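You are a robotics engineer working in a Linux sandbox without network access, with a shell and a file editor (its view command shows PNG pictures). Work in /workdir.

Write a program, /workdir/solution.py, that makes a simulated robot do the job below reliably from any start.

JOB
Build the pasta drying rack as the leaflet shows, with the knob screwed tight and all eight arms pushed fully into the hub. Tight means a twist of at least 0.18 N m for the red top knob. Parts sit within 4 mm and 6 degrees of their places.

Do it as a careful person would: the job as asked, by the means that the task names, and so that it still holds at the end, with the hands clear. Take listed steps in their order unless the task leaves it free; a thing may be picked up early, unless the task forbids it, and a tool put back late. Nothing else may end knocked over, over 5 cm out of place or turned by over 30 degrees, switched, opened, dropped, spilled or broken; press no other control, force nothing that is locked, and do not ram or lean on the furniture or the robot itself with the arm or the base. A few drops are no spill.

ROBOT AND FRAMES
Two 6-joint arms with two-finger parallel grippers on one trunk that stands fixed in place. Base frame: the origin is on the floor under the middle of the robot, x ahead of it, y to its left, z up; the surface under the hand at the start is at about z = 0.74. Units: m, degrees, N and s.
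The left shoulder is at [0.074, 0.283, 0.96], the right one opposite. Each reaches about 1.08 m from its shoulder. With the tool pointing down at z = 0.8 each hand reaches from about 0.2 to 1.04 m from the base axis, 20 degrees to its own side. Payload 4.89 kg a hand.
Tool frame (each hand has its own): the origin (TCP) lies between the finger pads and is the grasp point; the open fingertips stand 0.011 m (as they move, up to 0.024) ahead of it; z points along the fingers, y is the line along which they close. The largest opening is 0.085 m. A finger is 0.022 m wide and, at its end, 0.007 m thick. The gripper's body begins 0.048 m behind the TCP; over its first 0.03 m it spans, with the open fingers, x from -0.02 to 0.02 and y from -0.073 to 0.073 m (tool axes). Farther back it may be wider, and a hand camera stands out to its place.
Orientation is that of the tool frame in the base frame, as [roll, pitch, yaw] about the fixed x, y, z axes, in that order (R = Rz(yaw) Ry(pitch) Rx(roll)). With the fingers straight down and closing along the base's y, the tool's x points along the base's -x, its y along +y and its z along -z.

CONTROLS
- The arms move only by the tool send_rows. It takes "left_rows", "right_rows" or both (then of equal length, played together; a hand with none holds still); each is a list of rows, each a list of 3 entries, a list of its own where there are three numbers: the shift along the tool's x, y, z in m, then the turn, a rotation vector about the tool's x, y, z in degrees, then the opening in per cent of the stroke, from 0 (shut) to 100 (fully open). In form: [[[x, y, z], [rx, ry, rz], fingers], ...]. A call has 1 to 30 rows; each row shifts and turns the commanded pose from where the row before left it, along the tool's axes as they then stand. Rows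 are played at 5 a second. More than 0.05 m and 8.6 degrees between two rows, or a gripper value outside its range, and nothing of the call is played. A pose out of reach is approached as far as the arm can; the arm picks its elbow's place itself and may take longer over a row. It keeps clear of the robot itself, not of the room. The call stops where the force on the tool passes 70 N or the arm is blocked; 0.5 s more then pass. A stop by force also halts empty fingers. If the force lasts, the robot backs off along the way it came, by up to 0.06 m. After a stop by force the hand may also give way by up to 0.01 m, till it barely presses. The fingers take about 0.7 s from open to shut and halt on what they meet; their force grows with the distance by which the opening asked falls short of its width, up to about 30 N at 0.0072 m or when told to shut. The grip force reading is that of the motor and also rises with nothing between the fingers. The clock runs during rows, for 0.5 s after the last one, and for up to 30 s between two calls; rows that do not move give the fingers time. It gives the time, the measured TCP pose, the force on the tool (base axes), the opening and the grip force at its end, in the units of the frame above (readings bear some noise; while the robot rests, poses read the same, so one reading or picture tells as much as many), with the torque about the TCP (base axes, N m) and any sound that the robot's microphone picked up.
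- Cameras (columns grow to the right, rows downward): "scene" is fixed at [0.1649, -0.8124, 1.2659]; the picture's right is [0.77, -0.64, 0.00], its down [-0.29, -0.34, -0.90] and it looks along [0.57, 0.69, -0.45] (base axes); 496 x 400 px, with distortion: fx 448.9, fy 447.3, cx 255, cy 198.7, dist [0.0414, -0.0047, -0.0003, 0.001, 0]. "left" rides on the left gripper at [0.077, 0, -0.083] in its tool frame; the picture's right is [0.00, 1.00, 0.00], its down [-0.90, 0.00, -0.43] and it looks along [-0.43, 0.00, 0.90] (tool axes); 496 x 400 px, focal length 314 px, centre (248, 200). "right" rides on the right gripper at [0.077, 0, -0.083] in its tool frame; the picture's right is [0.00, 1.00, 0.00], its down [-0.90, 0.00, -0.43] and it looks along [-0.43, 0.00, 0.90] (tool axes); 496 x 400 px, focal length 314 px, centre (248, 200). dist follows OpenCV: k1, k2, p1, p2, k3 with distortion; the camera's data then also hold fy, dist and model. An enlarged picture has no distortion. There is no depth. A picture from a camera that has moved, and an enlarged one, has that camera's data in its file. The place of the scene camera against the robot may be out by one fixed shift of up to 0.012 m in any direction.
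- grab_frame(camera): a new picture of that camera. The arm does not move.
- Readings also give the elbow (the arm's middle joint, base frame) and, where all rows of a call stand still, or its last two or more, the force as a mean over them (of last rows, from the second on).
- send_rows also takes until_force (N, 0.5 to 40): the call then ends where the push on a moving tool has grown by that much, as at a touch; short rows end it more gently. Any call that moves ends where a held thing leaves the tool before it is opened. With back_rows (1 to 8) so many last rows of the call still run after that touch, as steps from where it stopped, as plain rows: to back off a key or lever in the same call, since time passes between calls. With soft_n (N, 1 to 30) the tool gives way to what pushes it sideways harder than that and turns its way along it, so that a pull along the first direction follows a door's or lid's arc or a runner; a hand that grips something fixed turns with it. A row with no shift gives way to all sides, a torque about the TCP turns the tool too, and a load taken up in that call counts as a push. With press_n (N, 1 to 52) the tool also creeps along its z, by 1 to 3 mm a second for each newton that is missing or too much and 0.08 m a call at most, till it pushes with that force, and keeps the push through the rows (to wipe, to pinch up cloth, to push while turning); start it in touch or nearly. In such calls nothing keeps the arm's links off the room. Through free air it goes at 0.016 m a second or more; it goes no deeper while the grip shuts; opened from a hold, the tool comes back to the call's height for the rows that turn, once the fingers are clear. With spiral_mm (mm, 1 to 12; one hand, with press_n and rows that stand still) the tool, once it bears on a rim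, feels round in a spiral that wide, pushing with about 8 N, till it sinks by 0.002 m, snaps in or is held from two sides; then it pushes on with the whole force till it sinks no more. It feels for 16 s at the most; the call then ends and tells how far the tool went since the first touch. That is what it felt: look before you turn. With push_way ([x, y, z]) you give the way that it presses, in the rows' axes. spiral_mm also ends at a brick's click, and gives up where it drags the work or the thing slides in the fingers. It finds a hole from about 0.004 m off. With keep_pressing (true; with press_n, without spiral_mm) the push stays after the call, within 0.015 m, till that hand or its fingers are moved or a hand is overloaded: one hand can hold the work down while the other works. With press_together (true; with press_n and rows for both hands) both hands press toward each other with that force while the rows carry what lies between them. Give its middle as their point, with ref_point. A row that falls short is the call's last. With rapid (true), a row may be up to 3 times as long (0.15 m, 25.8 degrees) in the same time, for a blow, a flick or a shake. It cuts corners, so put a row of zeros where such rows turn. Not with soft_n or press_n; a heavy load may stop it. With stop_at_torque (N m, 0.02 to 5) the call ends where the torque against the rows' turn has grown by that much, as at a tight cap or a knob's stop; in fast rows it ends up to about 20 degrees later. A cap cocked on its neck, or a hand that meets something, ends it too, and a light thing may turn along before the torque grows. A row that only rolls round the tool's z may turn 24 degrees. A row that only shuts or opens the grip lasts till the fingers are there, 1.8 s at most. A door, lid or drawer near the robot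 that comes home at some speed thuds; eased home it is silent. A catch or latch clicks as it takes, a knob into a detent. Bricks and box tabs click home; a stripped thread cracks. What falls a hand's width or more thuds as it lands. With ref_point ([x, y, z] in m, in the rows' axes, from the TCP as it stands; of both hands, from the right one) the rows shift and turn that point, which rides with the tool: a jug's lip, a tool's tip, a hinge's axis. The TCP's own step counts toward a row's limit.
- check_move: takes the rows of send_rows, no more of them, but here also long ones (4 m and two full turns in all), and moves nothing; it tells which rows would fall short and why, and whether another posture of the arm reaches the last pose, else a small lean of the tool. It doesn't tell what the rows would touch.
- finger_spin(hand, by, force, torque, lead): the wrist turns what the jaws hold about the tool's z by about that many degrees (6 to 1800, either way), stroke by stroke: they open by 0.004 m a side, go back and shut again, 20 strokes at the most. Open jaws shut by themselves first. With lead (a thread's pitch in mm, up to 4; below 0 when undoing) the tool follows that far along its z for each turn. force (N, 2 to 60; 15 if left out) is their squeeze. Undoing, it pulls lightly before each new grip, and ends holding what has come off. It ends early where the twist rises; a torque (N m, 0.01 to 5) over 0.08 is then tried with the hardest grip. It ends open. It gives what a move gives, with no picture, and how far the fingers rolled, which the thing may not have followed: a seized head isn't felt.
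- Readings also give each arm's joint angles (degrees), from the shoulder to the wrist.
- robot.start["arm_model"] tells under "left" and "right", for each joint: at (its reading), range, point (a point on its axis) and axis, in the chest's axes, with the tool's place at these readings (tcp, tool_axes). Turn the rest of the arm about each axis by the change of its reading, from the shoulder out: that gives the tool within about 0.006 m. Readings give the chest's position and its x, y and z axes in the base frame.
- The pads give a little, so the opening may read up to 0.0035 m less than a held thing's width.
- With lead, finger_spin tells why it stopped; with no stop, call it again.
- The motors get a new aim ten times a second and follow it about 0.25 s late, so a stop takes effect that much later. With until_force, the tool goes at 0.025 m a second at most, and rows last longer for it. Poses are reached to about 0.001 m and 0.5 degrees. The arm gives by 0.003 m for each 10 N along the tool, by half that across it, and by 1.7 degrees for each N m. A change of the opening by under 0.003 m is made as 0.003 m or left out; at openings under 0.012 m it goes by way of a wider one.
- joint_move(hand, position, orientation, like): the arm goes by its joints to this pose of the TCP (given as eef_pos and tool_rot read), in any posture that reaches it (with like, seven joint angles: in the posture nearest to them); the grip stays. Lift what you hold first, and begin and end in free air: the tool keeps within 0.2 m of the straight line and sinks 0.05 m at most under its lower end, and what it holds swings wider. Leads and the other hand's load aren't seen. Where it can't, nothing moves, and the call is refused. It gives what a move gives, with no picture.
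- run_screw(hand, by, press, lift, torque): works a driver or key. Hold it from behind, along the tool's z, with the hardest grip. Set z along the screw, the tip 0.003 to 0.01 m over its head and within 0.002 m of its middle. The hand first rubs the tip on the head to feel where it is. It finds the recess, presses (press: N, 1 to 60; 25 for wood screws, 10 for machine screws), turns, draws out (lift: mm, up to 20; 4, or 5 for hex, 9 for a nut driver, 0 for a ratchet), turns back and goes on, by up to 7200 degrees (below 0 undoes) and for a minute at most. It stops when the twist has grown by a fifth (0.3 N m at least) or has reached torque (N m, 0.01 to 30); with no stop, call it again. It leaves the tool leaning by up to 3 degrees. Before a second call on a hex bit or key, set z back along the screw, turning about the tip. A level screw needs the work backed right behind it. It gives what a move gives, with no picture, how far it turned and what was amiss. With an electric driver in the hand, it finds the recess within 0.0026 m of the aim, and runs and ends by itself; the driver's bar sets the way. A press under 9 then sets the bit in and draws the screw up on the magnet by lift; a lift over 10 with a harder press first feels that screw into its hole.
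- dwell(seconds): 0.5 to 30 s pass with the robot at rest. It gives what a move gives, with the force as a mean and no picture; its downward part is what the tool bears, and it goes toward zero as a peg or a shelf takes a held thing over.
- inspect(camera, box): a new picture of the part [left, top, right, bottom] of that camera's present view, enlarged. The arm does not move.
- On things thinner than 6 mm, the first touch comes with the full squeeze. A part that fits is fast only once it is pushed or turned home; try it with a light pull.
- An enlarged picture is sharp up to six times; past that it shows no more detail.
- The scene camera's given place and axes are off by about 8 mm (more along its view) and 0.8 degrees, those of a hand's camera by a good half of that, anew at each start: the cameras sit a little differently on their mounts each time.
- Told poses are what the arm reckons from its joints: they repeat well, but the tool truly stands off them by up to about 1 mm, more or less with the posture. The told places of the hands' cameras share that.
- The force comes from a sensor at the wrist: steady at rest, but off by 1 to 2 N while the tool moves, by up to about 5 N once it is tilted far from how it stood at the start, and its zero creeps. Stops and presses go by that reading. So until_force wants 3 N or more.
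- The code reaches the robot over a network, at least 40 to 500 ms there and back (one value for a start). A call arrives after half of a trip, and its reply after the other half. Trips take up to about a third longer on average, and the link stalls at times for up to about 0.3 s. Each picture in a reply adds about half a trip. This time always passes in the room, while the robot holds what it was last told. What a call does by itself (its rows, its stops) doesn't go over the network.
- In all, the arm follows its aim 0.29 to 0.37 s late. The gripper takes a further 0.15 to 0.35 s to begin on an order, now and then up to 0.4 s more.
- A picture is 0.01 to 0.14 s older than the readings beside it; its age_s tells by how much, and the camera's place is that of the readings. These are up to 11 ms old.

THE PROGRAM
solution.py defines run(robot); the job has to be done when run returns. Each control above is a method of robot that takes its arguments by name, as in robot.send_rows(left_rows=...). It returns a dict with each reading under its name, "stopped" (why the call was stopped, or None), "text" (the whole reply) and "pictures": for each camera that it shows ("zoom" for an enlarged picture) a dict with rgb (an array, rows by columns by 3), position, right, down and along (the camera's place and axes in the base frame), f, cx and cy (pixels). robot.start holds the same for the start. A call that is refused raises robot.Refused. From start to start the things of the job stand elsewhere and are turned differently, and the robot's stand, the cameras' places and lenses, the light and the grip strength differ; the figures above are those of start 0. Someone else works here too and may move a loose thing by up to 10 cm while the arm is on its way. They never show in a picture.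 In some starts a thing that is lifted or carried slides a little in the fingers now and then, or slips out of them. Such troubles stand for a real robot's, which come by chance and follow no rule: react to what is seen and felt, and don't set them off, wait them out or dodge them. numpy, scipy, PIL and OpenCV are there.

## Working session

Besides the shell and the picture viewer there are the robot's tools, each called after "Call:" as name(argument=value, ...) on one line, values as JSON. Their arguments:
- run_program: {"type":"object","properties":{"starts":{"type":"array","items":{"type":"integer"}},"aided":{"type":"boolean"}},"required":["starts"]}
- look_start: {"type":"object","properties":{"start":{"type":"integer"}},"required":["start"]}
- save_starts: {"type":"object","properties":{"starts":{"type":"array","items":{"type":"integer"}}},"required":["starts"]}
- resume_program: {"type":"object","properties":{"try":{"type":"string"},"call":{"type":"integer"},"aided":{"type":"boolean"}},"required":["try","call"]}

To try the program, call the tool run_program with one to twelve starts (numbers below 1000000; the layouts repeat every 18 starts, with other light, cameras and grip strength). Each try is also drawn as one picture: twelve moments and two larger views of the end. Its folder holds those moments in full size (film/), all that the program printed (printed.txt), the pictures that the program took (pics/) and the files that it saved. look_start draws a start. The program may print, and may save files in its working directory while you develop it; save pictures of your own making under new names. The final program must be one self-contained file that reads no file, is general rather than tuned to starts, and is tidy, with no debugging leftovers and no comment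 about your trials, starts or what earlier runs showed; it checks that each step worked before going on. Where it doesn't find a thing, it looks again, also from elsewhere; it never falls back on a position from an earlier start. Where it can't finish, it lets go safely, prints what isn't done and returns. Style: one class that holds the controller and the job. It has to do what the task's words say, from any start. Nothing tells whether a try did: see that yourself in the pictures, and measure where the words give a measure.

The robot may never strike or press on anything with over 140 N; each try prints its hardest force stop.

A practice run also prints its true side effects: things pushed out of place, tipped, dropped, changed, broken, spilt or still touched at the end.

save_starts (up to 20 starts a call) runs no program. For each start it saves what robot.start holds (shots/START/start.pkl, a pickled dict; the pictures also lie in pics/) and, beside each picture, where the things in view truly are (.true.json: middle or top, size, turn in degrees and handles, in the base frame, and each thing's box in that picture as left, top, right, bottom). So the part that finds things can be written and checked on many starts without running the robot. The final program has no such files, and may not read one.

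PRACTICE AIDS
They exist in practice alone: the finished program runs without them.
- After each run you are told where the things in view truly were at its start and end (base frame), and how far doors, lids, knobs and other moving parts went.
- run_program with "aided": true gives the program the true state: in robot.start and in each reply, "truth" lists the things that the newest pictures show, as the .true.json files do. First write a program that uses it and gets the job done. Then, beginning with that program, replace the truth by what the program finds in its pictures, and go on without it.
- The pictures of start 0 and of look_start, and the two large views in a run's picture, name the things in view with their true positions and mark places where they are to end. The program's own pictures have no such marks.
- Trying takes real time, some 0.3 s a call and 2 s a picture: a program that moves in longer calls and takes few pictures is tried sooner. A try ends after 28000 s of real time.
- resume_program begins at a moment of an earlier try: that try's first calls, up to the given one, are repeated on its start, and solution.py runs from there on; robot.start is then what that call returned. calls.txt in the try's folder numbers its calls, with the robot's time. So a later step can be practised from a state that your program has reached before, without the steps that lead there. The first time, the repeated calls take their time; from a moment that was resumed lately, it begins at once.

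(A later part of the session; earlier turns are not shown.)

```bash
cd /workdir && cat src/g_job.py
```

```text
    # ------------------------------------------------------------ keeping track of the rack

    def fitted(self, kind):
        return [thing for thing in self.built if thing.kind == kind]

    def add(self, kind, seat, hole=None):
        """Enters a part as being on the rack; it counts as home once it has been seen there."""
        thing = part(kind, self.rack @ seat)
        thing.seat, thing.offset, thing.hole, thing.home = seat, pose(), hole, False
        self.built.append(thing)
        return thing

    def place_rack(self, at):
        self.rack = shift(at[:3, 3]) @ turn(Z, heading(at[:3, 0]))
        for thing in self.built:
            thing.at = self.rack @ thing.seat @ thing.offset

    def measure(self, base, views, other=None, slack=None, hand="right"):
        """Measures the rack by one of its parts, and another part in the same views; says whether they were seen.

        A part of the loose stack that is not seen no longer counts as home, nor does what lies on it.
        """
        pivot = shift(middle(base))
        movable = [(base, freedom(pivot, (3, 3, 1), (0.05, 0.05, 2)))] + ([(other, slack)] if other else [])
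        locate(movable, views, without(self.things(), base, other), [view for view in views if view.hand != hand])
        self.note("measure", views[-1], *[thing for thing, _ in movable])
        found, seen = other.at if other else None, all(thing.match > 0.45 and thing.seen > 20 for thing, _ in movable)
        self.place_rack(base.at @ inverse(base.seat @ base.offset) if seen else self.rack)
        if other:
            other.at = found
        if base.match <= 0.45 and not self.tight:
            for thing in self.built[max(list(SEATS).index(base.kind), 1):]:
                thing.home = False
        return seen

    def judge(self, thing):
        """Takes over the measured pose of a part on the rack, and tells from it whether the part is home."""
        thing.offset = inverse(self.rack @ thing.seat) @ thing.at
        thing.out = apply(thing.offset, thing.shape.middle)[2] - thing.shape.middle[2]
        thing.home = thing.out < 0.0025 and angle(thing.offset[:3, 2], Z) < 4
        self.note("judge", None, thing, thing.out)
        if thing.home:
            thing.at, thing.offset = self.rack @ thing.seat, pose()

    def play(self, thing):
        """The freedom of a part that is on the rack, but may not be home."""
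        return freedom(thing.at, (1.5, 1.5, 4), (1.5, 1.5, 0.01 if thing.kind in ("arm", "collar", "knob") else 1.5))

    def find_rack(self, views):
        """Finds the rack afresh: where it stood, or else wherever a foot is to be seen."""
        body = joined([(thing.kind, thing.seat) for thing in self.built if thing.home and thing.kind != "arm"])
        readings = []
        for at in chain([self.rack], foot_places(views, self.table)):
            readings.append(Record(kind="rack", shape=body, at=at))
            locate([(readings[-1], freedom(at, (6, 6, 1), (0.05, 0.05, 4)))], views, self.fixtures)
            if readings[0].match > 0.6:
                break
        best = max(readings, key=lambda each: each.match)
        self.note("rack", views[-1], best)
        if best.match < 0.4:
            raise Setback("the rack is not to be seen")
        self.place_rack(self.turned_by_arms(best, views) if self.fitted("arm") else best.at)

    def turned_by_arms(self, body, views):
        """The pose of the rack with the heading that its arms show; its body looks the same after a quarter turn."""
        arms = joined([("arm", arm.seat) for arm in self.fitted("arm")])
        poses = sorted((body.at @ turn(Z, yaw) for yaw in range(0, 360, 90)),
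                       key=lambda at: angle(at[:3, 0], self.rack[:3, 0]))
        readings = [Record(kind="arms", shape=arms, at=at) for at in poses]
        for each in readings:
            locate([(each, freedom(each.at, 0.5, (0.05, 0.05, 4)))], views, [body])
        best = max(readings, key=lambda each: each.match + 0.05 * (each is readings[0]))
        self.note("arms", views[-1], *readings)
        return best.at if best.match > 0.4 else poses[0]

    def see_seated(self, thing, views):
        """Judges a part that should be on the rack, an arm by its ball; says whether it is there."""
        mark = part("ball" if thing.kind == "arm" else thing.kind, thing.at)
        locate_along(mark, self.play(thing), views, [*self.fixtures, *without(self.built, thing)],
                     STACK[thing.kind].entry if thing.kind in STACK else HOLE_DEPTH)
        self.note("seated", views[-1], mark)
        if mark.match < 0.45 or mark.seen < 8:
            return False
        thing.at = mark.at
        self.judge(thing)
        return True

    def find_on_rack(self, views):
        """Looks, from the bottom up, whether the parts that are not known to be home are on the rack."""
        self.built = [thing for thing in self.built if thing.home]
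        places = [(kind, self.seat(kind), None) for kind in SEATS if not self.fitted(kind)]
        for kind, seat, hole in places or [("arm", arm_seat(hole), hole) for hole in self.free_holes()]:
            thing = self.add(kind, seat, hole)
            if not self.see_seated(thing, views):
                self.built = without(self.built, thing)
            if places and not thing.home:
                break

    def view_rack(self):
        """Views of the top of the rack from two sides."""
        top = max(skin(thing)[:, 2].max() for thing in self.built)
        return self.watch("right", np.r_[self.rack[:2, 3], top - 0.09], 0.345, -15, (-10, 80))

    def look_again(self):
        """Finds the rack and all the loose parts afresh."""
        if len(self.built) < 2:
            self.built = []
        views = [view for hand in SIDE for view in self.overview(hand)]
        if self.built:
            self.find_rack(views)
            views += self.view_rack()
            self.find_rack(views)
            self.find_on_rack(views)
        self.find_loose(views)

    # ------------------------------------------------------------ the feet, the post and what goes on it

    def seat(self, kind):
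        """Where a part is to be put; the knob first rests on the start of its thread."""
        return shift(THREAD_LENGTH * Z) @ SEATS[kind] if kind == "knob" and not self.tight else SEATS[kind]

    def lay_foot(self):
        thing, options = self.choose("lower foot")
        self.park("left")
        self.pick(thing, options)
        yaw = heading(thing.at[:3, 0])
        site = shift(self.rack[:3, 3])
        foot = self.put_down("right", [site @ turn(Z, yaw + more) for more in (0, 40, -40, 90, -90)])
        self.move("right", shift(0.04 * Z) @ self.aim["right"])
        foot.at = site @ turn(Z, heading(foot.at[:3, 0]))
        if not self.confirm("right", foot) or length(foot.at[:3, 3] - site[:3, 3]) > 0.015:
            raise Setback("the lower foot does not lie in its place")
        self.loose = without(self.loose, foot)
        self.place_rack(foot.at)
        self.add("lower foot", pose()).home = True

    def in_hand(self, hand, tool, sinking=3):
        """The held part in the base frame, and the freedom that it has between the pads."""
        held = self.held[hand]
        long = held.kind in ("arm", "post") and abs(held.at[2, 2]) < 0.9
        x = unit(held.at[:3, 2] * (1, 0, 1)) if long else X
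        pivot = tool @ pose((0, 0, 0.018), np.c_[x, Y, np.cross(x, Y)])
        roll = 10 if long and held.kind == "post" else 0.01 if long else 1
        return part(held.kind, tool @ held.at), freedom(pivot, (5, 1, sinking), (roll, 4, 1))

    def line_up(self, step, seat):
        """Measures the held part against the rack from the side and from above, until it is over its seat."""
        hand, held = "right", self.held["right"]
        for _ in range(3):
            spot = apply(self.rack @ seat, step.hover / 2 * Z)
            zoom = spot + cuboid((-55,) * 3, (55,) * 3)
            seated = self.rack @ seat @ inverse(held.at)
            swept = [self.arm_and_load(hand, seated), arm_points(hand, seated @ shift(-0.08 * Z), STROKE)]
            views = self.watch("left", spot, 0.21, step.watch, (-10, -55, -100), zoom, swept)
            views.append(self.look(hand, zoom))
            self.check_hold(hand)
            thing, slack = self.in_hand(hand, views[-1].tool)
            if not self.measure(self.fitted(step.onto)[0], views, thing, slack):
                raise Setback(f"the {held.kind} or the {step.onto} is not where it should be")
            held.at = inverse(views[-1].tool) @ thing.at
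            goal = shift(step.hover * Z) @ self.rack @ seat @ inverse(held.at)
            if length((goal - self.aim[hand])[:2, 3]) < 0.005 and length(rotation_vector(goal, self.aim[hand])) < 6:
                return zoom
            self.move(hand, goal, step=0.01)
        raise Setback(f"the {held.kind} does not stay still in the fingers")

    def ease(self, force):
        """Presses the right hand's part down while it is twisted and rocked a little."""
        start = self.aim["right"]
        wiggle = [about(self.rack[:3, 3], turn(Z, 2.5 * np.sin(phase)))
                  @ shift(0.001 * np.sin(2 * phase), 0.001 * np.sin(3 * phase), 0) @ start
                  for phase in np.linspace(0, 2 * np.pi, 21)[1:]]
        self.send("right", wiggle, press_n=force, push_way=(-start[2, :3]).tolist())

    def lower_onto(self, step, seat):
        """Lowers the held part to its seat, stepping aside from a rim; says whether it got there."""
        hand = "right"
        seated = self.rack @ seat @ inverse(self.held[hand].at)

        def height():
            self.check_hold(hand)
            self.note("lowered", None, self.tool(hand)[2, 3] - seated[2, 3])
            return self.tool(hand)[2, 3] - seated[2, 3]

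        for aside in SIDESTEPS:
            goal = shift(aside) @ seated
            trim = self.approach(hand, [shift((step.entry + gap) * Z) @ goal for gap in (0.011, 0.007, 0.003)])
            self.move(hand, shift(-0.004 * Z) @ goal @ trim, step=0.002, until_force=5)
            for force in step.easing:
                if height() < 0.0018:
                    return True
                self.ease(force)
                if height() > max(step.entry - 0.003, 0.0035):
                    break
            else:
                return height() < 0.0035
        return False

    def stack(self, kind):
        """Sets a part onto the rack, or again if it is there but not home."""
        hand, step = "right", STACK[kind]
        if self.fitted(kind):
            thing = self.fitted(kind)[0]
            options = self.free_grips(hand, thing, self.obstacles(without(self.things(), thing)))
            if not options:
                raise Setback(f"the {kind} is not home and can't be taken again")
        else:
            thing, options = self.choose(kind)
        self.park("left")
        self.pick(thing, options)

        def over(seat):
            return shift(step.hover * Z) @ self.rack @ seat @ inverse(self.held[hand].at)

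        seats = [self.seat(kind) @ turn(Z, roll) for roll in range(0, 360, step.symmetry)]
        seats = [seat for seat in seats if joints_for(hand, shift(-step.hover * Z) @ over(seat), 6) is not None]
        seats.sort(key=lambda seat: angle((over(seat) @ MOUNT)[:3, 2] * (1, 1, 0), turn(Z, 75)[:3, 0]))
        seat = seats[self.travel(hand, [over(seat) for seat in seats])]
        for _ in range(3):
            zoom = self.line_up(step, seat)
            if self.lower_onto(step, seat):
                break
            self.move(hand, over(seat), step=0.01)
        else:
            raise Setback(f"the {kind} does not go home")
        self.let_go(hand, spare=0.02, back=0.08)
        thing = self.add(kind, seat)
        views = [self.look("left", zoom), self.look(hand, zoom)]
        if not self.measure(self.fitted(step.onto)[0], views, thing, self.play(thing)):
            raise Setback(f"the {kind} is not to be seen on the rack")
        self.judge(thing)
        if not thing.home:
            raise Setback(f"the {kind} is not home")

    def brace_foot(self, reserved):
        """The left hand takes hold of the end of a foot."""
        around = self.obstacles(self.things(), self.arm_and_load("right", self.aim["right"]), reserved)
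        options = [grip for kind in FEET for foot in self.fitted(kind) for grip in self.free_grips(
            "left", foot, around, (-20, 20, 35), suits=lambda foot, grip: length(grip.point - middle(foot)) > 0.07)]
        options.sort(key=lambda grip: grip.cost)
        self.asked["left"] = 0.06
        grip = options[self.travel("left", [grip.tool @ shift(-0.07 * Z) for grip in options], reserved)]
        self.bracing["left"] = True
        self.move("left", grip.tool @ shift(-0.03 * Z))
        stopped = self.move("left", grip.tool, until_force=6)
        if not stopped:
            self.grip("left", 0)
        if stopped or abs(self.opening("left") - grip.width) > 0.004:
            raise Setback("the foot is not between the fingers")

    def tighten(self):
        """Screws the knob down while the left hand holds the rack, and tries its twist."""
        hand, knob = "right", self.fitted("knob")[0]
        knob.home = False
        tool = tool_down(apply(knob.at, 0.029 * Z), 60)
        self.asked[hand] = 0.05
        self.travel(hand, [shift(0.05 * Z) @ tool])
        if not self.measure(self.fitted("hub")[0], [self.look(hand, skin(self.fitted("hub")[0]))]):
            raise Setback("the hub is not where it should be")
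        tool = tool_down(apply(knob.at, 0.029 * Z), 60)
        self.brace_foot(apply(tool, np.vstack([ring(radius, -z, 48) for radius in (75, 105) for z in (50, 80, 120)])))
        self.bracing[hand] = True
        self.move(hand, tool, until_force=6)
        for _ in range(5):
            self.reply = self.robot.finger_spin(hand=hand, by=1800, force=15, torque=KNOB_TWIST, lead=THREAD_PITCH_MM)
            self.aim[hand] = self.tool(hand)
            if self.reply["stopped"]:
                break
        self.grip(hand, 0)
        start = self.aim[hand]
        firm = self.send(hand, [start @ turn(Z, 0.5 * row) for row in range(1, 31)], stop_at_torque=PROOF_TWIST)
        self.release(hand)
        self.release("left")
        knob.seat, knob.offset = SEATS["knob"], pose()
        self.place_rack(self.rack)
        views = self.watch("left", middle(knob), 0.21, -60, [-100], middle(knob) + cuboid((-45,) * 3, (45,) * 3))
        if views and self.measure(self.fitted("hub")[0], views, knob, self.play(knob), hand="left"):
            self.tight = firm and apply(inverse(self.rack @ knob.seat), middle(knob))[2] - knob.shape.middle[2] < 0.002
            self.note("knob", None, firm, apply(inverse(self.rack @ knob.seat), middle(knob)) - knob.shape.middle)
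        self.place_rack(self.rack)
        if not self.tight:
            raise Setback("the knob is not tight")
        knob.home = True

    # ------------------------------------------------------------ the arms

    def free_holes(self):
        return [hole for hole in range(8) if all(thing.hole != hole for thing in self.built)]

    def turn_to_go(self, hole):
        """How far the rack has to be turned, clockwise, for a hole to face the left hand."""
        return (heading((self.rack @ arm_seat(hole))[:3, 2]) - FACING + 10) % 360 - 10

    def hub_grip(self, rack, turned, tilt=HOLD_TILT):
        """The right hand's pose on the top of two flats of the hub, so far short of the end of a turn."""
        top = apply(rack @ SEATS["hub"], (HUB_HEIGHT - 0.0065) * Z)
        return tool_down(top, FACING + turned, tilt) @ shift(-fingertip(2 * HUB_RADIUS) * Z)

    def take_hub(self, tool):
        self.bracing["right"] = True
        if self.move("right", tool, until_force=6):
            raise Setback("the fingers do not go over the hub")
        self.grip("right", 0)
        if abs(self.opening("right") - 2 * HUB_RADIUS) > 0.004:
            raise Setback("the hub is not between the fingers")

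    def turn_rack(self, degrees):
        """Takes the hub afresh, turns the rack clockwise, which can't undo the knob, and keeps hold."""
        hand = "right"
        if self.opening(hand) < 2 * HUB_RADIUS + 0.008:
            self.grip(hand, 0.08)
            self.send(hand, [shift(0.008 * Z) @ self.hub_grip(self.pivot, back) for back in np.linspace(0, degrees, 7)])
        self.take_hub(self.hub_grip(self.pivot, degrees))
        self.send(hand, [self.hub_grip(self.pivot, back) for back in np.linspace(degrees, 0, 9)[1:]])
        self.place_rack(self.rack @ turn(Z, -degrees))

    def present(self, hole):
        """Turns the rack until a hole faces the left hand; the right hand then holds the hub."""
        if not self.bracing["right"]:
            self.park("left")
            hub = self.fitted("hub")[0]
            self.asked["right"] = 0.08
            self.travel("right", [shift(0.07 * Z) @ self.hub_grip(self.rack, (self.turn_to_go(hole) + 10) % 45 - 10)])
            if not self.measure(hub, [self.look("right", skin(hub))]):
                raise Setback("the hub is not where it should be")
            self.pivot, first = self.rack, (self.turn_to_go(hole) + 10) % 45 - 10
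            self.move("right", shift(0.025 * Z) @ self.hub_grip(self.pivot, first))
            self.turn_rack(first)
        for _ in range(round(self.turn_to_go(hole) / 45)):
            self.turn_rack(45)

    def view_hub(self, hole, arm=None):
        """Measures the held hub with the left camera, and judges an arm that is in it."""
        hub, seat = self.fitted("hub")[0], self.rack @ arm_seat(hole)
        self.asked["left"] = STROKE
        self.travel("left", [tool_down(apply(seat, out * Z) + 0.095 * Z, FACING - 180, ARM_TILT)
                             for out in (0.09, 0.11)])
        view = self.look("left", np.vstack([skin(hub), apply(seat, (ARM_LENGTH + HOLE_DEPTH if arm else 0) * Z)]))
        if not self.measure(hub, [view], hand="left"):
            raise Setback("the hub is not where it should be")
        self.holding = self.tool("right")
        if arm and not self.see_seated(arm, [view]):
            raise Setback("the arm is not to be seen in the hub")

    def arm_pose(self, hole, out):
        """The left hand's pose for the held arm to be so far out of its seat."""
        axis = self.held["left"].at[:3, 2]
        down = unit(Z - axis[2] * axis)
        held = pose(self.held["left"].at[:3, 3], np.c_[down, np.cross(axis, down), axis])
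        return self.rack @ arm_seat(hole) @ shift(out * Z) @ inverse(held)

    def seat_now(self, hole):
        """Where an arm's seat is, now that the hand on the hub has given way."""
        return shift((self.tool("right") - self.holding)[:3, 3]) @ self.rack @ arm_seat(hole)

    def tip_out(self, hole):
        """How far the held arm is out of its seat."""
        return (inverse(self.seat_now(hole)) @ self.tool("left") @ self.held["left"].at)[2, 3]

    def pushing(self, hole):
        """The force with which the left hand pushes toward a hole."""
        return self.reply["left_wrist_force"] @ self.seat_now(hole)[:3, 2]

    def see_held_arm(self):
        """Measures how the arm lies in the left hand's fingers."""
        view = self.look("left")
        self.check_hold("left")
        thing, slack = self.in_hand("left", view.tool, sinking=0.15)
        locate_along(thing, slack, [view], self.things(), 0.025)
        self.note("held", view, thing)
        if thing.match < 0.55:
            raise Setback("the arm does not lie well in the fingers")
        self.held["left"].at = inverse(view.tool) @ thing.at

    def feel_tip(self, hole):
        """Rests the held arm's tip on the hub just under a hole, where one picture tells how far apart they are."""
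        hand, held, under = "left", self.held["left"], shift(-0.005 * Z)
        self.move(hand, under @ self.arm_pose(hole, HOLE_DEPTH + 0.008), step=0.012)
        idle = self.pushing(hole)
        for gap in np.arange(-0.003, -0.014, -0.002):
            self.move(hand, under @ self.arm_pose(hole, HOLE_DEPTH + gap), step=0.003)
            if self.pushing(hole) > idle + 3:
                break
        else:
            raise Setback("the arm does not meet the hub")
        slid, seat = HOLE_DEPTH - self.tip_out(hole), self.seat_now(hole)
        view = self.look(hand, apply(seat, cuboid((-12, -12, 4), (16, 12, 28))))
        arm, mouth = view.tool @ held.at @ shift(slid * Z), Record(kind="hole", shape=MOUTH, at=seat)
        tips = [part("tip", shift(higher * Z) @ arm) for higher in (0, -0.003, 0.003, -0.006, 0.006)]
        for tip in tips:
            fit([(tip, freedom(tip.at, (3, 3, 0.01), 0.01))], [view], (0.0025, 0.0015, 0.0008, 0.0004))
        tip = max(tips, key=lambda each: each.match)
        locate([(mouth, freedom(seat, (1.5, 1.5, 0.01), 0.01))], [view], [tip])
        self.note("tip", view, tip, mouth, slid, (tip.at - arm)[:3, 3], (mouth.at - seat)[:3, 3])
        self.move(hand, under @ self.arm_pose(hole, HOLE_DEPTH + 0.008), step=0.006)
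        if tip.match > 0.4:
            ball = apply(arm, SHAPES["ball"].middle)
            found = tip.at[:3, 3] + (seat - mouth.at)[:3, 3] * (mouth.match > 0.35)
            held.at = inverse(view.tool) @ about(ball, swing(arm[:3, 3] - ball, found - ball)) @ arm

    def push_arm(self, hole):
        """Pushes the held arm into a hole, against the give of both hands; says whether it went in."""
        hand = "left"
        self.see_held_arm()
        around = self.obstacles(self.built, self.arm_and_load("right", self.aim["right"]))
        if self.clearance(hand, self.arm_pose(hole, 0), self.opening(hand), around) < 0.005:
            raise Setback("the arm has slid too far in the fingers")
        self.feel_tip(hole)
        trim = self.approach(hand, [self.arm_pose(hole, HOLE_DEPTH + gap) for gap in (0.006, 0.003)])
        self.move(hand, self.arm_pose(hole, HOLE_DEPTH - 10 * GIVE) @ trim, step=0.002)
        self.note("entered", None, self.tip_out(hole), self.reply["left_wrist_force"])
        if self.tip_out(hole) > HOLE_DEPTH - 0.0013:
            return False
        self.move(hand, self.arm_pose(hole, -20 * GIVE) @ trim, step=0.002)
        self.note("pushed", None, self.tip_out(hole), self.reply["left_wrist_force"])
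        self.move(hand, self.arm_pose(hole, (self.pushing(hole) - 22) * GIVE) @ trim, step=0.004)
        self.see_held_arm()
        self.note("out", None, self.tip_out(hole), self.reply["left_wrist_force"])
        return self.tip_out(hole) < HOLE_DEPTH - 0.002

    def insert_arm(self, hole):
        """Brings the held arm to a hole and leaves it there; after a miss it is drawn straight back."""
        hand = "left"
        self.travel(hand, [self.arm_pose(hole, HOLE_DEPTH + 0.035)])
        for _ in range(3):
            clear = self.aim[hand]
            try:
                if self.push_arm(hole):
                    self.let_go(hand, back=0.04)
                    return self.add("arm", arm_seat(hole), hole)
            finally:
                if self.held[hand]:
                    self.move(hand, clear, step=0.006)
        raise Setback("the arm does not go into the hub")

    def press_home(self, arm, force):
        """Presses on the ball of a tight arm with the sides of the fingers, while a finger backs the hub."""
        hand, outward = "left", (self.rack @ arm.seat)[:3, 2]
        tool = tool_down(apply(arm.at, ARM_LENGTH * Z) + 0.011 * outward + 0.005 * Z, FACING - 180)
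        self.asked[hand] = 0.004
        self.travel(hand, [shift(0.03 * outward) @ tool])
        self.release("right")
        backings = [self.hub_grip(self.rack, side, tilt=0) for side in (-90, 90)]
        self.take_hub(backings[self.travel("right", [shift(0.05 * Z) @ each for each in backings])])
        idle, depth = self.pushing(arm.hole), 0
        for _ in range(4):
            depth = min(depth + (force + idle - self.pushing(arm.hole)) * GIVE, arm.out + 1.4 * force * GIVE)
            self.move(hand, shift(-depth * outward) @ tool, step=0.003)
            self.note("pressed", None, arm.out, depth, self.reply["left_wrist_force"], self.tool("right")[:3, 3] / 5)
            if self.pushing(arm.hole) > idle + force - 3:
                break
        for _ in range(3):
            with suppress(Setback):  # the end of a touch can stop a call, as a lost part does
                self.move(hand, shift(0.03 * outward) @ tool, step=0.006)
                break
        self.release("right")

    def fit_arm(self):
        """Pushes the next arm into the hub, or one again that is not home."""
        arm = next((arm for arm in self.fitted("arm") if not arm.home), None)
        hole = arm.hole if arm else min(self.free_holes(), key=self.turn_to_go)
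        if not arm:
            thing, options = self.choose("arm")
            self.present(hole)
            self.view_hub(hole)
            self.pick(thing, options)
            arm = self.insert_arm(hole)
        for force in (33, 41, 48, None):
            arm.offset = pose()
            self.present(hole)
            self.view_hub(hole, arm)
            if arm.home and (arm.out < 0.0013 or not force):
                return
            if force:
                self.press_home(arm, force)
        raise Setback("the arm is not fully in the hub")

    def look_over(self):
        """Looks at the finished rack with both hands off it; an arm that is in doubt will be gone over again."""
        self.release("right")
        self.park("left")
        views = self.view_rack()
        if not views:
            raise Setback("there is no free view of the rack")
        self.find_rack(views)
        for arm in self.fitted("arm"):
            arm.home = self.see_seated(arm, views) and arm.home
        self.checked = True

    # ------------------------------------------------------------ the whole job

    def to_do(self):
        """The steps that are left, in the order of the leaflet, as (words, method, arguments)."""
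        home = [thing.kind for thing in self.built if thing.home]
        steps = [] if "lower foot" in home else [("lay down the lower foot", self.lay_foot, ())]
        steps += [(f"fit the {kind}", self.stack, (kind,)) for kind in STACK if kind not in home]
        steps += [] if self.tight else [("tighten the knob", self.tighten, ())]
        steps += [(f"push in arm {number + 1}", self.fit_arm, ()) for number in range(home.count("arm"), KIT["arm"])]
        return steps + ([] if self.checked else [("look the rack over", self.look_over, ())])

    def free_hands(self):
        """Puts back what the hands hold and lets go of the rack."""
        for hand in SIDE:
            if self.held[hand]:
                self.grip(hand, 0)
                if self.opening(hand) > 0.004:
                    self.held[hand].width = self.opening(hand)
                    thing = part(self.held[hand].kind, self.held[hand].origin)
                    self.put_down(hand, [thing.at, *self.spots(thing, levelled(thing.kind, thing.at))[:40]])
                else:
                    self.held[hand] = None
                    self.move(hand, self.aim[hand] @ shift(-0.03 * Z))
        for hand in SIDE:
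            self.release(hand)

    def build(self):
        troubled, fewest = False, len(self.to_do())
        while self.to_do() and self.setbacks < PATIENCE:
            try:
                if troubled:
                    self.free_hands()
                if self.rack is None:
                    self.take_stock()
                elif troubled and not self.informed:
                    self.look_again()
                troubled = self.informed = False
                for _, step, arguments in self.to_do()[:1]:
                    self.clear_site()
                    step(*arguments)
                    if len(self.to_do()) < fewest:
                        fewest, self.setbacks = len(self.to_do()), 0
                    self.note("done", None, _)
            except (Setback, ValueError, self.robot.Refused) as trouble:
                print(f"Setback: {trouble}.")
                troubled, self.setbacks = True, self.setbacks + 1

    def finish(self):
        """Takes the hands clear and says what is not done."""
        for action in (self.free_hands, lambda: self.park("left"), lambda: self.park("right")):
            try:
                action()
            except (Setback, self.robot.Refused) as trouble:
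                print(f"Setback: {trouble}.")
        undone = [words for words, _, _ in self.to_do()]
        print("Not done: " + ", ".join(undone) + "." if undone else "The rack is built.")


def run(robot):
    builder = RackBuilder(robot)
    try:
        builder.build()
    finally:
        builder.finish()
```

```bash
cd /workdir && cat src/f_controller.py
```

```text
# ---------------------------------------------------------------- the controller and the job

TABLE_HEIGHT, SITE_RADIUS = 0.74, 0.128
SIDE = {"left": 1, "right": -1}
PARKED = {"left": tool_down((0.42, 0.36, 1.10)), "right": tool_down((0.42, -0.46, 1.10))}
SURVEY = {"left": (0.38, 0.09), "right": (-0.48, -0.19)}
FACING = 90.0  # the heading of the hub's hole that takes the next arm
HOLD_TILT, ARM_TILT, POST_TILT = -22, -12, 32
KNOB_TWIST, PROOF_TWIST = 0.28, 0.21
GIVE = 0.0006  # m that the two hands give together for each N between them
PATIENCE = 6  # setbacks in a row before giving up
SIDESTEPS = np.vstack([0 * Z, ring(0.9, 0, 6)[[0, 2, 4, 1, 3, 5]]])  # where a part that meets a rim is tried

# For each part of the stack: the part that it is lined up with, the height over its place at which it meets
# the rack and the one at which it is lined up, the turn after which it looks the same, the tilt of the hand
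# that watches, and the forces with which it is eased past an edge.
STACK = {
    "upper foot": Record(onto="lower foot", entry=0.028, hover=0.046, symmetry=180, watch=-30, easing=(6, 10, 14)),
    "post": Record(onto="upper foot", entry=0.027, hover=0.092, symmetry=90, watch=-30, easing=(6, 10, 14, 18)),
    "hub": Record(onto="post", entry=0.052, hover=0.070, symmetry=90, watch=-55, easing=(5, 9)),
    "collar": Record(onto="hub", entry=0.024, hover=0.042, symmetry=15, watch=-55, easing=(4, 6)),
    "knob": Record(onto="hub", entry=0.005, hover=0.023, symmetry=15, watch=-55, easing=(4, 6)),
}

Setback = RuntimeError  # raised where a step does not go as planned


class RackBuilder:
    """The right hand stacks the parts while the left one watches; then it holds the hub for the arms."""

    def __init__(self, robot):
        self.robot, self.reply = robot, robot.start
        self.aim = {hand: self.tool(hand) for hand in SIDE}
        self.asked = dict.fromkeys(SIDE, STROKE)
        self.held = dict.fromkeys(SIDE)
        self.bracing = dict.fromkeys(SIDE, False)
        self.lens = robot.start["pictures"]
        self.gain = {hand: colour_gain(self.lens[hand]["rgb"]) for hand in SIDE}
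        self.mount = {hand: inverse(self.tool(hand)) @ told_pose(self.lens[hand]) for hand in SIDE}
        self.mount_error = dict.fromkeys(SIDE, pose())
        self.table = Record(height=TABLE_HEIGHT, inside=None)
        self.wall = np.zeros((0, 3))
        self.fixtures, self.loose, self.built = [], [], []
        self.rack, self.pivot, self.holding = None, None, None
        self.tight = self.checked = self.informed = self.wary = False
        self.setbacks = 0

    # ------------------------------------------------------------ moving

    def tool(self, hand):
        axes = Rotation.from_euler("xyz", self.reply[hand + "_tool_rot"], degrees=True).as_matrix()
        return pose(self.reply[hand + "_eef_pos"], axes)

    def opening(self, hand):
        return self.reply[hand + "_opening"]

    def send(self, hand, poses, **options):
        """Plays the poses as rows; says whether the force or torque asked for has stopped them.

        The way down is taken more slowly, and every way is once the robot has run into something.
        """
        poses = [each for start, end in zip([self.aim[hand], *poses], poses) for each in straight(
            start, end, 0.012 if self.wary else 0.024 if end[2, 3] < start[2, 3] - 0.015 else 0.05, 8.5)]
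        for first in range(0, len(poses), 30):
            rows, last = [], self.aim[hand]
            for each in poses[first:first + 30]:
                rows.append([apply(inverse(last), each[:3, 3]).tolist(), rotation_vector(last, each).tolist(),
                             100 * self.asked[hand] / STROKE])
                last = each
            self.reply = self.robot.send_rows(**{hand + "_rows": rows}, **options)
            stopped = self.reply["stopped"]
            self.aim[hand] = self.tool(hand) if "press_n" in options else last
            if stopped:
                self.aim = {each: self.tool(each) for each in SIDE}
            if stopped and "left the tool" in stopped:
                raise Setback(f"the {hand} hand has lost what it held")
            if stopped and (not options or "passed its limit" in stopped):
                self.wary = True
                raise Setback(f"the {hand} hand has run into something")
            if stopped:
                return True
        return False

    def move(self, hand, goal, step=0.045, **options):
        return self.send(hand, straight(self.aim[hand], goal, step), **options)

    def approach(self, hand, goals):
        """Moves through the goals, making up each time for what the arm was off; gives that trim."""
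        trim = pose()
        for goal in goals:
            self.move(hand, goal @ trim, step=0.01)
            trim = inverse(self.tool(hand)) @ self.aim[hand]
            self.note("trim", None, (self.tool(hand) - goal)[:3, 3], rotation_vector(goal, self.tool(hand)) / 1000)
        return trim

    def grip(self, hand, opening):
        self.asked[hand] = min(opening, STROKE)
        self.send(hand, [self.aim[hand]])

    def things(self):
        return [*self.fixtures, *self.loose, *self.built]

    def obstacles(self, things, *more):
        return cKDTree(np.vstack([self.wall, *map(skin, things), *more]))

    def arm_and_load(self, hand, tool):
        load = [apply(tool, skin(self.held[hand]))] if self.held[hand] else []
        return np.vstack([arm_points(hand, tool, self.opening(hand)), *load])

    def clearance(self, hand, tool, opening, around, load=None):
        """The least gap between the arm, with its load, and the obstacles; below zero where it can't be."""
        joints = joints_for(hand, tool, -2)
        heights = hand_heights(tool, opening) - self.table.height
        if joints is None or heights[0] < -0.001:
            return -1.0
        centres, radii = link_balls(hand, joints)
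        gaps = [(around.query(centres, distance_upper_bound=0.12)[0] - radii).min(),
                (centres[:, 2] - radii).min() - self.table.height, heights[2:].min()]
        near = around.query_ball_point(apply(tool, (0.01, 0, -0.065)), 0.14)
        if near:
            gaps.append(hand_gaps(tool, opening, around.data[near]).min())
        if load:
            points = apply(tool, skin(load)[::11])
            gaps += [around.query(points, distance_upper_bound=0.06)[0].min() - 0.003,
                     points[:, 2].min() - self.table.height]
        return min(gaps)

    def route(self, hand, goal, around, margin):
        """A free way to the goal: directly, or else higher up and nearer to the robot."""
        start, opening = self.aim[hand], max(self.asked[hand], self.opening(hand))

        def gap(tool):
            return self.clearance(hand, tool, opening, around, self.held[hand])

        def free(tool, enough, growth):
            return gap(tool) >= min(enough, *(room - 0.002 + growth * length(tool[:3, 3] - end[:3, 3])
                                              for end, room in ends))

        def detour(tool, height, inward):
            back = unit((apply(MIRROR[hand], SHOULDER) - tool[:3, 3]) * (1, 1, 0))
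            return shift(max(self.table.height + height - tool[2, 3], 0) * Z + inward * back) @ tool

        ends = [(start, max(gap(start), -0.005)), (goal, gap(goal))]
        if ends[1][1] < margin:
            return None
        for care, (early, late), height in product(((0.02, 0.2), (0.008, 0.03)),
                                                   ((0, 0), (0.12, 0), (0, 0.12), (0.15, 0.15), (0.3, 0.3)),
                                                   (0, 0.14, 0.22, 0.3, 0.38, 0.46, 0.56)):
            up, over = detour(start, height, early), detour(goal, height, late)
            joints = joints_for(hand, up, -2), joints_for(hand, over)
            if joints[0] is None or joints[1] is None:
                continue
            poses = straight(start, up) if not np.allclose(start, up) else []
            poses += by_joints(hand, *joints) + (straight(over, goal) if not np.allclose(over, goal) else [])
            if all(free(each, *care) for each in poses):
                return poses
        return None

    def reach(self, hand, goals, *reserved, margin=0.003):
        """Goes to the first of the goals that has a free way and gives its number, or None."""
        other = OTHER[hand]
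        around = self.obstacles(self.things(), self.arm_and_load(other, self.aim[other]), *reserved)
        for number, goal in enumerate(goals):
            poses = self.route(hand, goal, around, margin)
            if poses:
                self.send(hand, [*poses, goal])
                if length((self.tool(hand) - goal)[:3, 3]) > 0.0025:
                    self.aim[hand] = self.tool(hand)
                    self.move(hand, goal)
                return number
        return None

    def travel(self, hand, goals, *reserved):
        number = self.reach(hand, goals, *reserved)
        if number is None:
            raise Setback(f"the {hand} hand has no free way")
        if length((self.tool(hand) - goals[number])[:3, 3]) > 0.008:
            raise Setback(f"the {hand} hand fell short of its goal")
        return number

    def release(self, hand):
        """Lets go of the rack, if the hand is bracing it."""
        if self.bracing[hand]:
            self.bracing[hand] = False
            self.grip(hand, self.opening(hand) + 0.02)
            self.move(hand, self.aim[hand] @ shift(-0.07 * Z))

    def park(self, hand):
        self.release(hand)
        if not np.allclose(self.aim[hand], PARKED[hand], atol=0.01):
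            self.travel(hand, [PARKED[hand]])

    # ------------------------------------------------------------ looking

    def look(self, hand, points=None):
        """A view from the hand's camera, enlarged on the given points."""
        if points is None:
            picture = self.robot.grab_frame(camera=hand)["pictures"][hand]
        else:
            whole = self.lens[hand]
            size = np.array(whole["rgb"].shape[1::-1])
            camera = Record(at=self.aim[hand] @ self.mount[hand] @ self.mount_error[hand], focus=whole["f"],
                            centre=np.array([whole["cx"], whole["cy"]]))
            pixels = np.clip(project(camera, points), 0, size)
            half = size / 2 * np.clip(((np.ptp(pixels, axis=0) + 40) / size).max(), 0.3, 1)
            centre = np.clip((pixels.min(0) + pixels.max(0)) / 2, half, size - half)
            box = np.r_[centre - half, centre + half].round().astype(int).tolist()
            picture = self.robot.inspect(camera=hand, box=box)["pictures"]["zoom"]
        view = make_view(picture, self.gain[hand], self.mount[hand], self.mount_error[hand], self.opening(hand))
        view.hand, other = hand, OTHER[hand]
        view.cover.append(Record(shape=hand_shape(self.opening(other)), at=self.aim[other]))
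        return view

    def watch(self, hand, spot, distance, tilt, yaws, zoom=None, reserved=()):
        """Views of a place from about these headings, as far as the hand can get there."""
        self.asked[hand], views = STROKE, []
        for yaw in yaws:
            goals = [looking_at(spot, distance + farther, yaw + aside, tilt + steeper)
                     for steeper, farther, aside in product((0, -12, 15, 30), (0, 0.06, 0.12), (0, -15, 15, -30))]
            if self.reach(hand, goals, *reserved, margin=0.018) is not None:
                views.append(self.look(hand, zoom))
        return views

    def overview(self, hand):
        """Views of the hand's half of the table from above."""
        self.park(OTHER[hand])
        self.asked[hand], views = STROKE, []
        for y in SURVEY[hand]:
            place = np.array([0.67 - 0.02 * (self.setbacks % 3), y, self.table.height + 0.4])
            self.travel(hand, [tool_down(place + offset, tilt=15) for offset in (0, 0.04 * Z, -0.06 * Y, 0.06 * Y)])
            views.append(self.look(hand))
        return views

    def calibrate(self, hand, views):
        """Finds how the hand's camera sits on its mount, by looking at the parts from several sides."""
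        marks = []
        for view in views:
            wanted = {"post": 1, "lower foot": 1, "upper foot": 1, "hub": 1, "knob": 1, "arm": 8}
            marks += [mark for mark in search([view], self.table, wanted, [*self.fixtures, *marks], calibrated=False)
                      if mark.match > 0.8 and mark.seen > 20]
        if len(marks) < 2:
            raise Setback(f"the {hand} camera sees too few parts")
        for mark in marks:
            mark.at = shift((self.table.height - skin(mark)[:, 2].min()) * Z) @ mark.at
        places = np.array([middle(mark) for mark in marks])
        crowding = np.exp(-(length(places[:, None] - places) / 0.15) ** 2).sum(1)
        target = places[(crowding - 12 * length(places[:, :2] - (0.66, 0.2 * SIDE[hand]))).argmax()]
        for distance, yaw, tilt in ((0.26, 100, 40), (0.32, 0, -15), (0.2, 0, 15), (0.26, -100, 40)):
            if self.reach(hand, [looking_at(target, distance, yaw, tilt - less) for less in (0, 15, 30)]) is not None:
                views.append(self.look(hand))
        for reaches in ((0.016, 0.012, 0.008, 0.005, 0.003), (0.003, 0.0015, 0.0008, 0.0005)):
            errors = fit([(mark, lying_freedom(mark, 10, least_rise=2)) for mark in marks], views, reaches,
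                         adrift=[views], drift=(8, 0.86))
            self.mount_error[hand] = self.mount_error[hand] @ errors[0]
            marks = [mark for mark in marks if mark.match > 0.6]
            if len(marks) < 2:
                raise Setback(f"the {hand} camera's views do not agree")
        return marks

    def map_room(self, views, height):
        """Finds the table, the leaflet on it and the wall along its left edge."""
        self.table = find_table(views, height)
        edge = GRID[self.table.inside > 0][:, 1].max() + 0.012
        self.wall = np.array([(x, edge, z) for x in np.arange(0.1, 1.3, 0.015) for z in np.arange(0.7, 1.5, 0.015)])
        leaflet = find_leaflet(views, self.table)
        self.fixtures = [leaflet] if leaflet else []

    def take_stock(self):
        """Calibrates both cameras, finds all that is on the table and chooses where the rack is to stand."""
        self.mount_error = dict.fromkeys(SIDE, pose())
        views, heights = [], []
        for hand in SIDE:
            own = self.overview(hand)
            views += own
            self.map_room(views, self.table.height)
            heights += [skin(mark)[:, 2].min() for mark in self.calibrate(hand, own)]
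        self.map_room(views, np.percentile(heights, 35))
        self.find_loose(views)
        self.choose_site()

    def missing(self):
        return {kind: count - sum(thing.kind == kind for thing in self.things()) for kind, count in KIT.items()}

    def find_loose(self, views):
        """Finds the tray, the block and the loose parts; looks from more places if any part is missing."""
        for again in (False, True):
            for hand in SIDE if again else ():
                self.park(OTHER[hand])
                for x, y, yaw in ((0.55, 0.4, 0), (0.88, 0.35, 30), (0.85, 0.05, -30), (0.6, 0.08, -60)):
                    spot = np.array([x, y * SIDE[hand] - 0.07, self.table.height])
                    views = views + self.watch(hand, spot, 0.33, 5, [yaw * SIDE[hand]])
            self.loose = []
            leaflet = [thing for thing in self.fixtures if thing.kind == "leaflet"]
            found = search(views, self.table, dict(self.missing(), tray=1, block=1), [*leaflet, *self.built])
            self.loose = [thing for thing in found if thing.kind in KIT]
            fixtures = {thing.kind: thing for thing in (*self.fixtures, *found) if thing.kind not in KIT}
            self.fixtures = list(fixtures.values())
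            self.note("stock", views[0], *found)
            if not any(self.missing().values()):
                break

    def confirm(self, hand, thing, close=False):
        """Measures a thing afresh from where the hand is; says whether it is still there."""
        view, cover = self.look(hand, skin(thing)), without(self.things(), thing)
        if close:
            seen = part(thing.kind, thing.at)
            fit([(seen, lying_freedom(seen, 2, 1))], [view], (0.003, 0.0015, 0.0006), cover)
        else:
            seen = best_reading(thing, [view], cover, self.table.height)
        self.note("confirm", view, seen)
        if seen.match < 0.55 or seen.seen < 20:
            return False
        thing.at = seen.at
        return True

    def note(self, *args):
        pass

    # ------------------------------------------------------------ picking up and putting down

    def free_grips(self, hand, thing, around, tilts=(0,), leans=(0,), suits=None):
        """The grips on a thing that the hand can make without touching anything else, the best first."""
        free = []
        for grip in grips(thing, self.table.height, tilts, leans):
            if suits and not suits(thing, grip):
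                continue
            ends = [joints_for(hand, grip.tool @ shift(-back * Z), 2) for back in (0, LOOK_BACK)]
            if ends[0] is None or ends[1] is None:
                continue
            for spare in (0.024, 0.016, 0.009):
                grip.hand, grip.opening = hand, min(grip.width + spare, STROKE)
                gaps = [self.clearance(hand, grip.tool @ shift(-back * Z), grip.opening, around)
                        for back in (0, 0.03, 0.07, LOOK_BACK)]
                if min(gaps) > (0.003 if spare > 0.01 else 0.001 - 0.0006 * self.setbacks) and gaps[-1] > 0.008:
                    grip.cost += 60 * (0.024 - spare) + 100 * max(0.012 - min(gaps), 0) + abs(ends[0][5]) / 400
                    free.append(grip)
                    break
        return sorted(free, key=lambda grip: grip.cost)

    def take(self, thing, options):
        """Goes to a thing by one of these grips, looks at it from close by and shuts the fingers on it."""
        first = self.setbacks % len(options)
        for grip in options[first:] + options[:first]:
            hand = grip.hand
            self.asked[hand] = grip.opening
            if self.reach(hand, [grip.tool @ shift(-LOOK_BACK * Z)]) is not None:
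                break
        else:
            raise Setback(f"there is no free way to the {thing.kind}")
        axis = thing.at[:3, 2]
        if not self.confirm(hand, thing):
            raise Setback(f"the {thing.kind} is not where it was")
        if angle(thing.at[:3, 2], axis) > 40:
            self.informed = True
            raise Setback(f"the {thing.kind} lies otherwise than it seemed from afar")
        tool = min((each.tool for each in grips(thing, self.table.height, [grip.tilt], [grip.lean])), default=grip.tool,
                   key=lambda at: length((at - grip.tool)[:3, 3]) + length(rotation_vector(at, grip.tool)) / 500)
        self.move(hand, tool @ shift(-0.04 * Z))
        self.move(hand, tool, until_force=6)
        if length(self.aim[hand][:3, 3] - tool[:3, 3]) > 0.004 or not self.confirm(hand, thing, close=True):
            self.move(hand, tool @ shift(-LOOK_BACK * Z))
            raise Setback(f"the {thing.kind} is not between the fingers")
        self.grip(hand, 0)
        self.loose, self.built = without(self.loose, thing), without(self.built, thing)
        self.held[hand] = Record(kind=thing.kind, shape=thing.shape, at=inverse(self.aim[hand]) @ thing.at,
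                                 width=grip.width, origin=thing.at)
        return grip

    def pick(self, thing, options):
        grip = self.take(thing, options)
        self.move(grip.hand, shift(0.055 * Z) @ self.aim[grip.hand], step=0.02)
        self.check_hold(grip.hand)
        return grip

    def holds(self, hand):
        return -0.005 < self.opening(hand) - self.held[hand].width < 0.004

    def check_hold(self, hand):
        if not self.holds(hand):
            raise Setback(f"the {self.held[hand].kind} is not in the fingers as it should be")

    def let_go(self, hand, spare=0.014, back=0.07):
        """Opens the fingers and draws them back; gives the thing that they held."""
        held, self.held[hand] = self.held[hand], None
        thing = part(held.kind, right_way_up(held.kind, self.aim[hand] @ held.at))
        self.grip(hand, max(held.width, self.opening(hand)) + spare)
        self.move(hand, self.aim[hand] @ shift(-back * Z))
        return thing

    def put_down(self, hand, places):
        """Puts the held thing down at the first of these poses that it can get to."""
        tools = [at @ inverse(self.held[hand].at) for at in places]
        tool = tools[self.travel(hand, [shift(0.055 * Z) @ each for each in tools])]
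        self.check_hold(hand)
        self.move(hand, shift(0.025 * Z) @ tool)
        self.move(hand, shift(-0.0005 * Z) @ tool, step=0.003, until_force=4)
        self.loose.append(self.let_go(hand, spare=0.01))
        return self.loose[-1]

    # ------------------------------------------------------------ making room

    def choose_site(self):
        """Chooses a place for the rack that both hands reach and from which little has to be moved."""
        places = GRID[(abs(GRID - (0.69, -0.13)) < (0.1, 0.16)).all(-1)]
        index = cells(places)
        costs = 8 * length(places - (0.69, -0.13)) + 1000 * np.maximum(SITE_RADIUS - self.table.inside[index], 0)
        for thing in self.things():
            room = room_around([thing])[index]
            if thing.kind not in KIT:
                costs += 1000 * np.maximum((0.19 if thing.kind == "leaflet" else SITE_RADIUS + 0.01) - room, 0)
            elif thing.kind != "lower foot":
                costs += room < SITE_RADIUS + 0.005
        self.rack = shift(*places[costs.argmin()], self.table.height)

    def room_for_rack(self, kind):
        """Points on what the rack, and the hand on it, will take up by the time that a part is fetched."""
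        if kind in (*FEET, "post"):
            return np.zeros((0, 3))
        rings = [(radius, 28) for radius in range(10, 115, 10)] + [(30, z) for z in range(28, 305, 8)]
        rings += [(radius, z) for radius in range(35, 160, 10) for z in (234, 250)] if kind == "arm" else []
        points = self.rack[:3, 3] + np.vstack([ring(radius, z, 64) for radius, z in rings])
        if kind == "arm":
            points = np.vstack([points, arm_points("right", self.hub_grip(self.rack, 0), STROKE)])
        return points

    def working_grips(self, thing, around):
        """The grips from which a part can go to its seat."""
        hand = "left" if thing.kind == "arm" else "right"
        tilt = {"arm": ARM_TILT, "post": POST_TILT}.get(thing.kind, 0)
        return self.free_grips(hand, thing, around, [tilt], suits=fit_for_work)

    def any_grips(self, thing, others):
        """The best grip of each sort on a part, with either hand."""
        around, sorts = self.obstacles(others), {}
        for leans in ((0,), (-25, -9, 9, 25)):
            for hand in SIDE:
                for grip in self.free_grips(hand, thing, around, (0, -20, 20, -33, 35, 57), leans):
                    sorts.setdefault((hand, grip.tilt, grip.lean, grip.tool[:3, 0] @ thing.at[:3, 2] > 0), grip)
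            if len(sorts) > 3:
                break
        return sorted(sorts.values(), key=lambda grip: grip.cost)

    def burden(self, thing):
        return [other for other in without(self.loose, thing) if lies_on(other, thing)]

    def spots(self, thing, flat):
        """Free places on the table for a part, beside the rack and on the side of the hand that will fetch it."""
        room = np.minimum.reduce([room_around(without(self.things(), thing)), self.table.inside - 0.03,
                                  length(GRID - self.rack[:2, 3]) - SITE_RADIUS])
        return free_spots(thing, flat, room, self.rack[:3, 3] + (0.36 if thing.kind == "arm" else -0.28) * Y)

    def better_places(self, thing, grip):
        """A few poses to which this grip can bring a part, and at which it is ready for its turn."""
        others = without(self.things(), thing)
        flat, held = laid_down(thing, grip), inverse(thing.at) @ grip.tool
        if right_way_up(thing.kind, flat)[2, 2] < -0.7:
            return []
        now, later = self.obstacles(others), self.obstacles(others, self.room_for_rack(thing.kind))
        toppled = thing.kind not in ("arm", "post") and abs(flat[2, 2]) < 0.7
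        found, failed = [], 0
        for at in self.spots(thing, flat):
            low = shift(max(0.006, self.table.height - hand_heights(at @ held, grip.width)[0]) * Z) @ at @ held
            tools = [low, low @ shift(-0.07 * Z), shift(0.055 * Z) @ at @ held]
            if all(joints_for(grip.hand, tool, 4) is not None for tool in tools) and all(
                    self.clearance(grip.hand, tool, grip.width + 0.01, now) > 0.008 for tool in tools):
                there = part(thing.kind, right_way_up(thing.kind, at))
                if toppled or any(each.cost < 1.6 for each in self.working_grips(there, later)):
                    found.append(at)
                else:
                    failed += 1
            if len(found) == 3 or failed > (30 if found else 400):
                break
        return found

    def put_aside(self, thing, tried=()):
        """Moves a part to a better place, or first another one that hinders that; says whether it found a way."""
        hinderers, others = self.burden(thing), without(self.things(), thing)
        options = [] if hinderers else self.any_grips(thing, others)
        for grip in sorted(options[self.setbacks:] + options[:self.setbacks],
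                           key=lambda grip: -round(right_way_up(thing.kind, laid_down(thing, grip))[2, 2])):
            places = self.better_places(thing, grip)
            if places:
                self.release(grip.hand)
                self.park(OTHER[grip.hand])
                before = thing.at
                self.pick(thing, [grip])
                self.put_down(grip.hand, [at @ turn(Z, rotation_vector(before, thing.at)[2]) for at in places])
                return True
        if not hinderers and not options:
            own = cKDTree(skin(thing))
            nearest = sorted(without(self.loose, thing), key=lambda other: own.query(skin(other))[0].min())
            hinderers = next((nearest[:count] for count in (1, 2, 3)
                              if self.any_grips(thing, without(others, *nearest[:count]))), [])
        return any(self.put_aside(other, (*tried, thing)) for other in without(hinderers, *tried))

    def clear_site(self):
        """Moves away what lies where the rack turns, and what could not be taken later on."""
        def on_site(thing):
            return thing.kind != "lower foot" and length(skin(thing)[:, :2] - self.rack[:2, 3]).min() < SITE_RADIUS

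        def awkward(thing):
            around = self.obstacles(self.fixtures, self.room_for_rack(thing.kind))
            return on_site(thing) or not self.working_grips(thing, around)

        for _ in range(len(self.loose)):
            if not any(map(self.put_aside, filter(awkward, self.loose))):
                break
        if any(map(on_site, self.loose)):
            raise Setback("the rack's place can't be cleared")

    def choose(self, kind):
        """A loose part of this kind and the grips for it; what hinders is moved first."""
        for _ in range(5):
            things = sorted((thing for thing in self.loose if thing.kind == kind),
                            key=lambda thing: length(middle(thing) - self.rack[:3, 3]))
            for thing in things:
                around = self.obstacles(without(self.things(), thing), self.room_for_rack(kind))
                options = [] if self.burden(thing) else self.working_grips(thing, around)
                if options:
                    return thing, options
            if not any(map(self.put_aside, things)):
                break
        raise Setback(f"no {kind} can be taken" if things else f"no {kind} is to be seen")
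```

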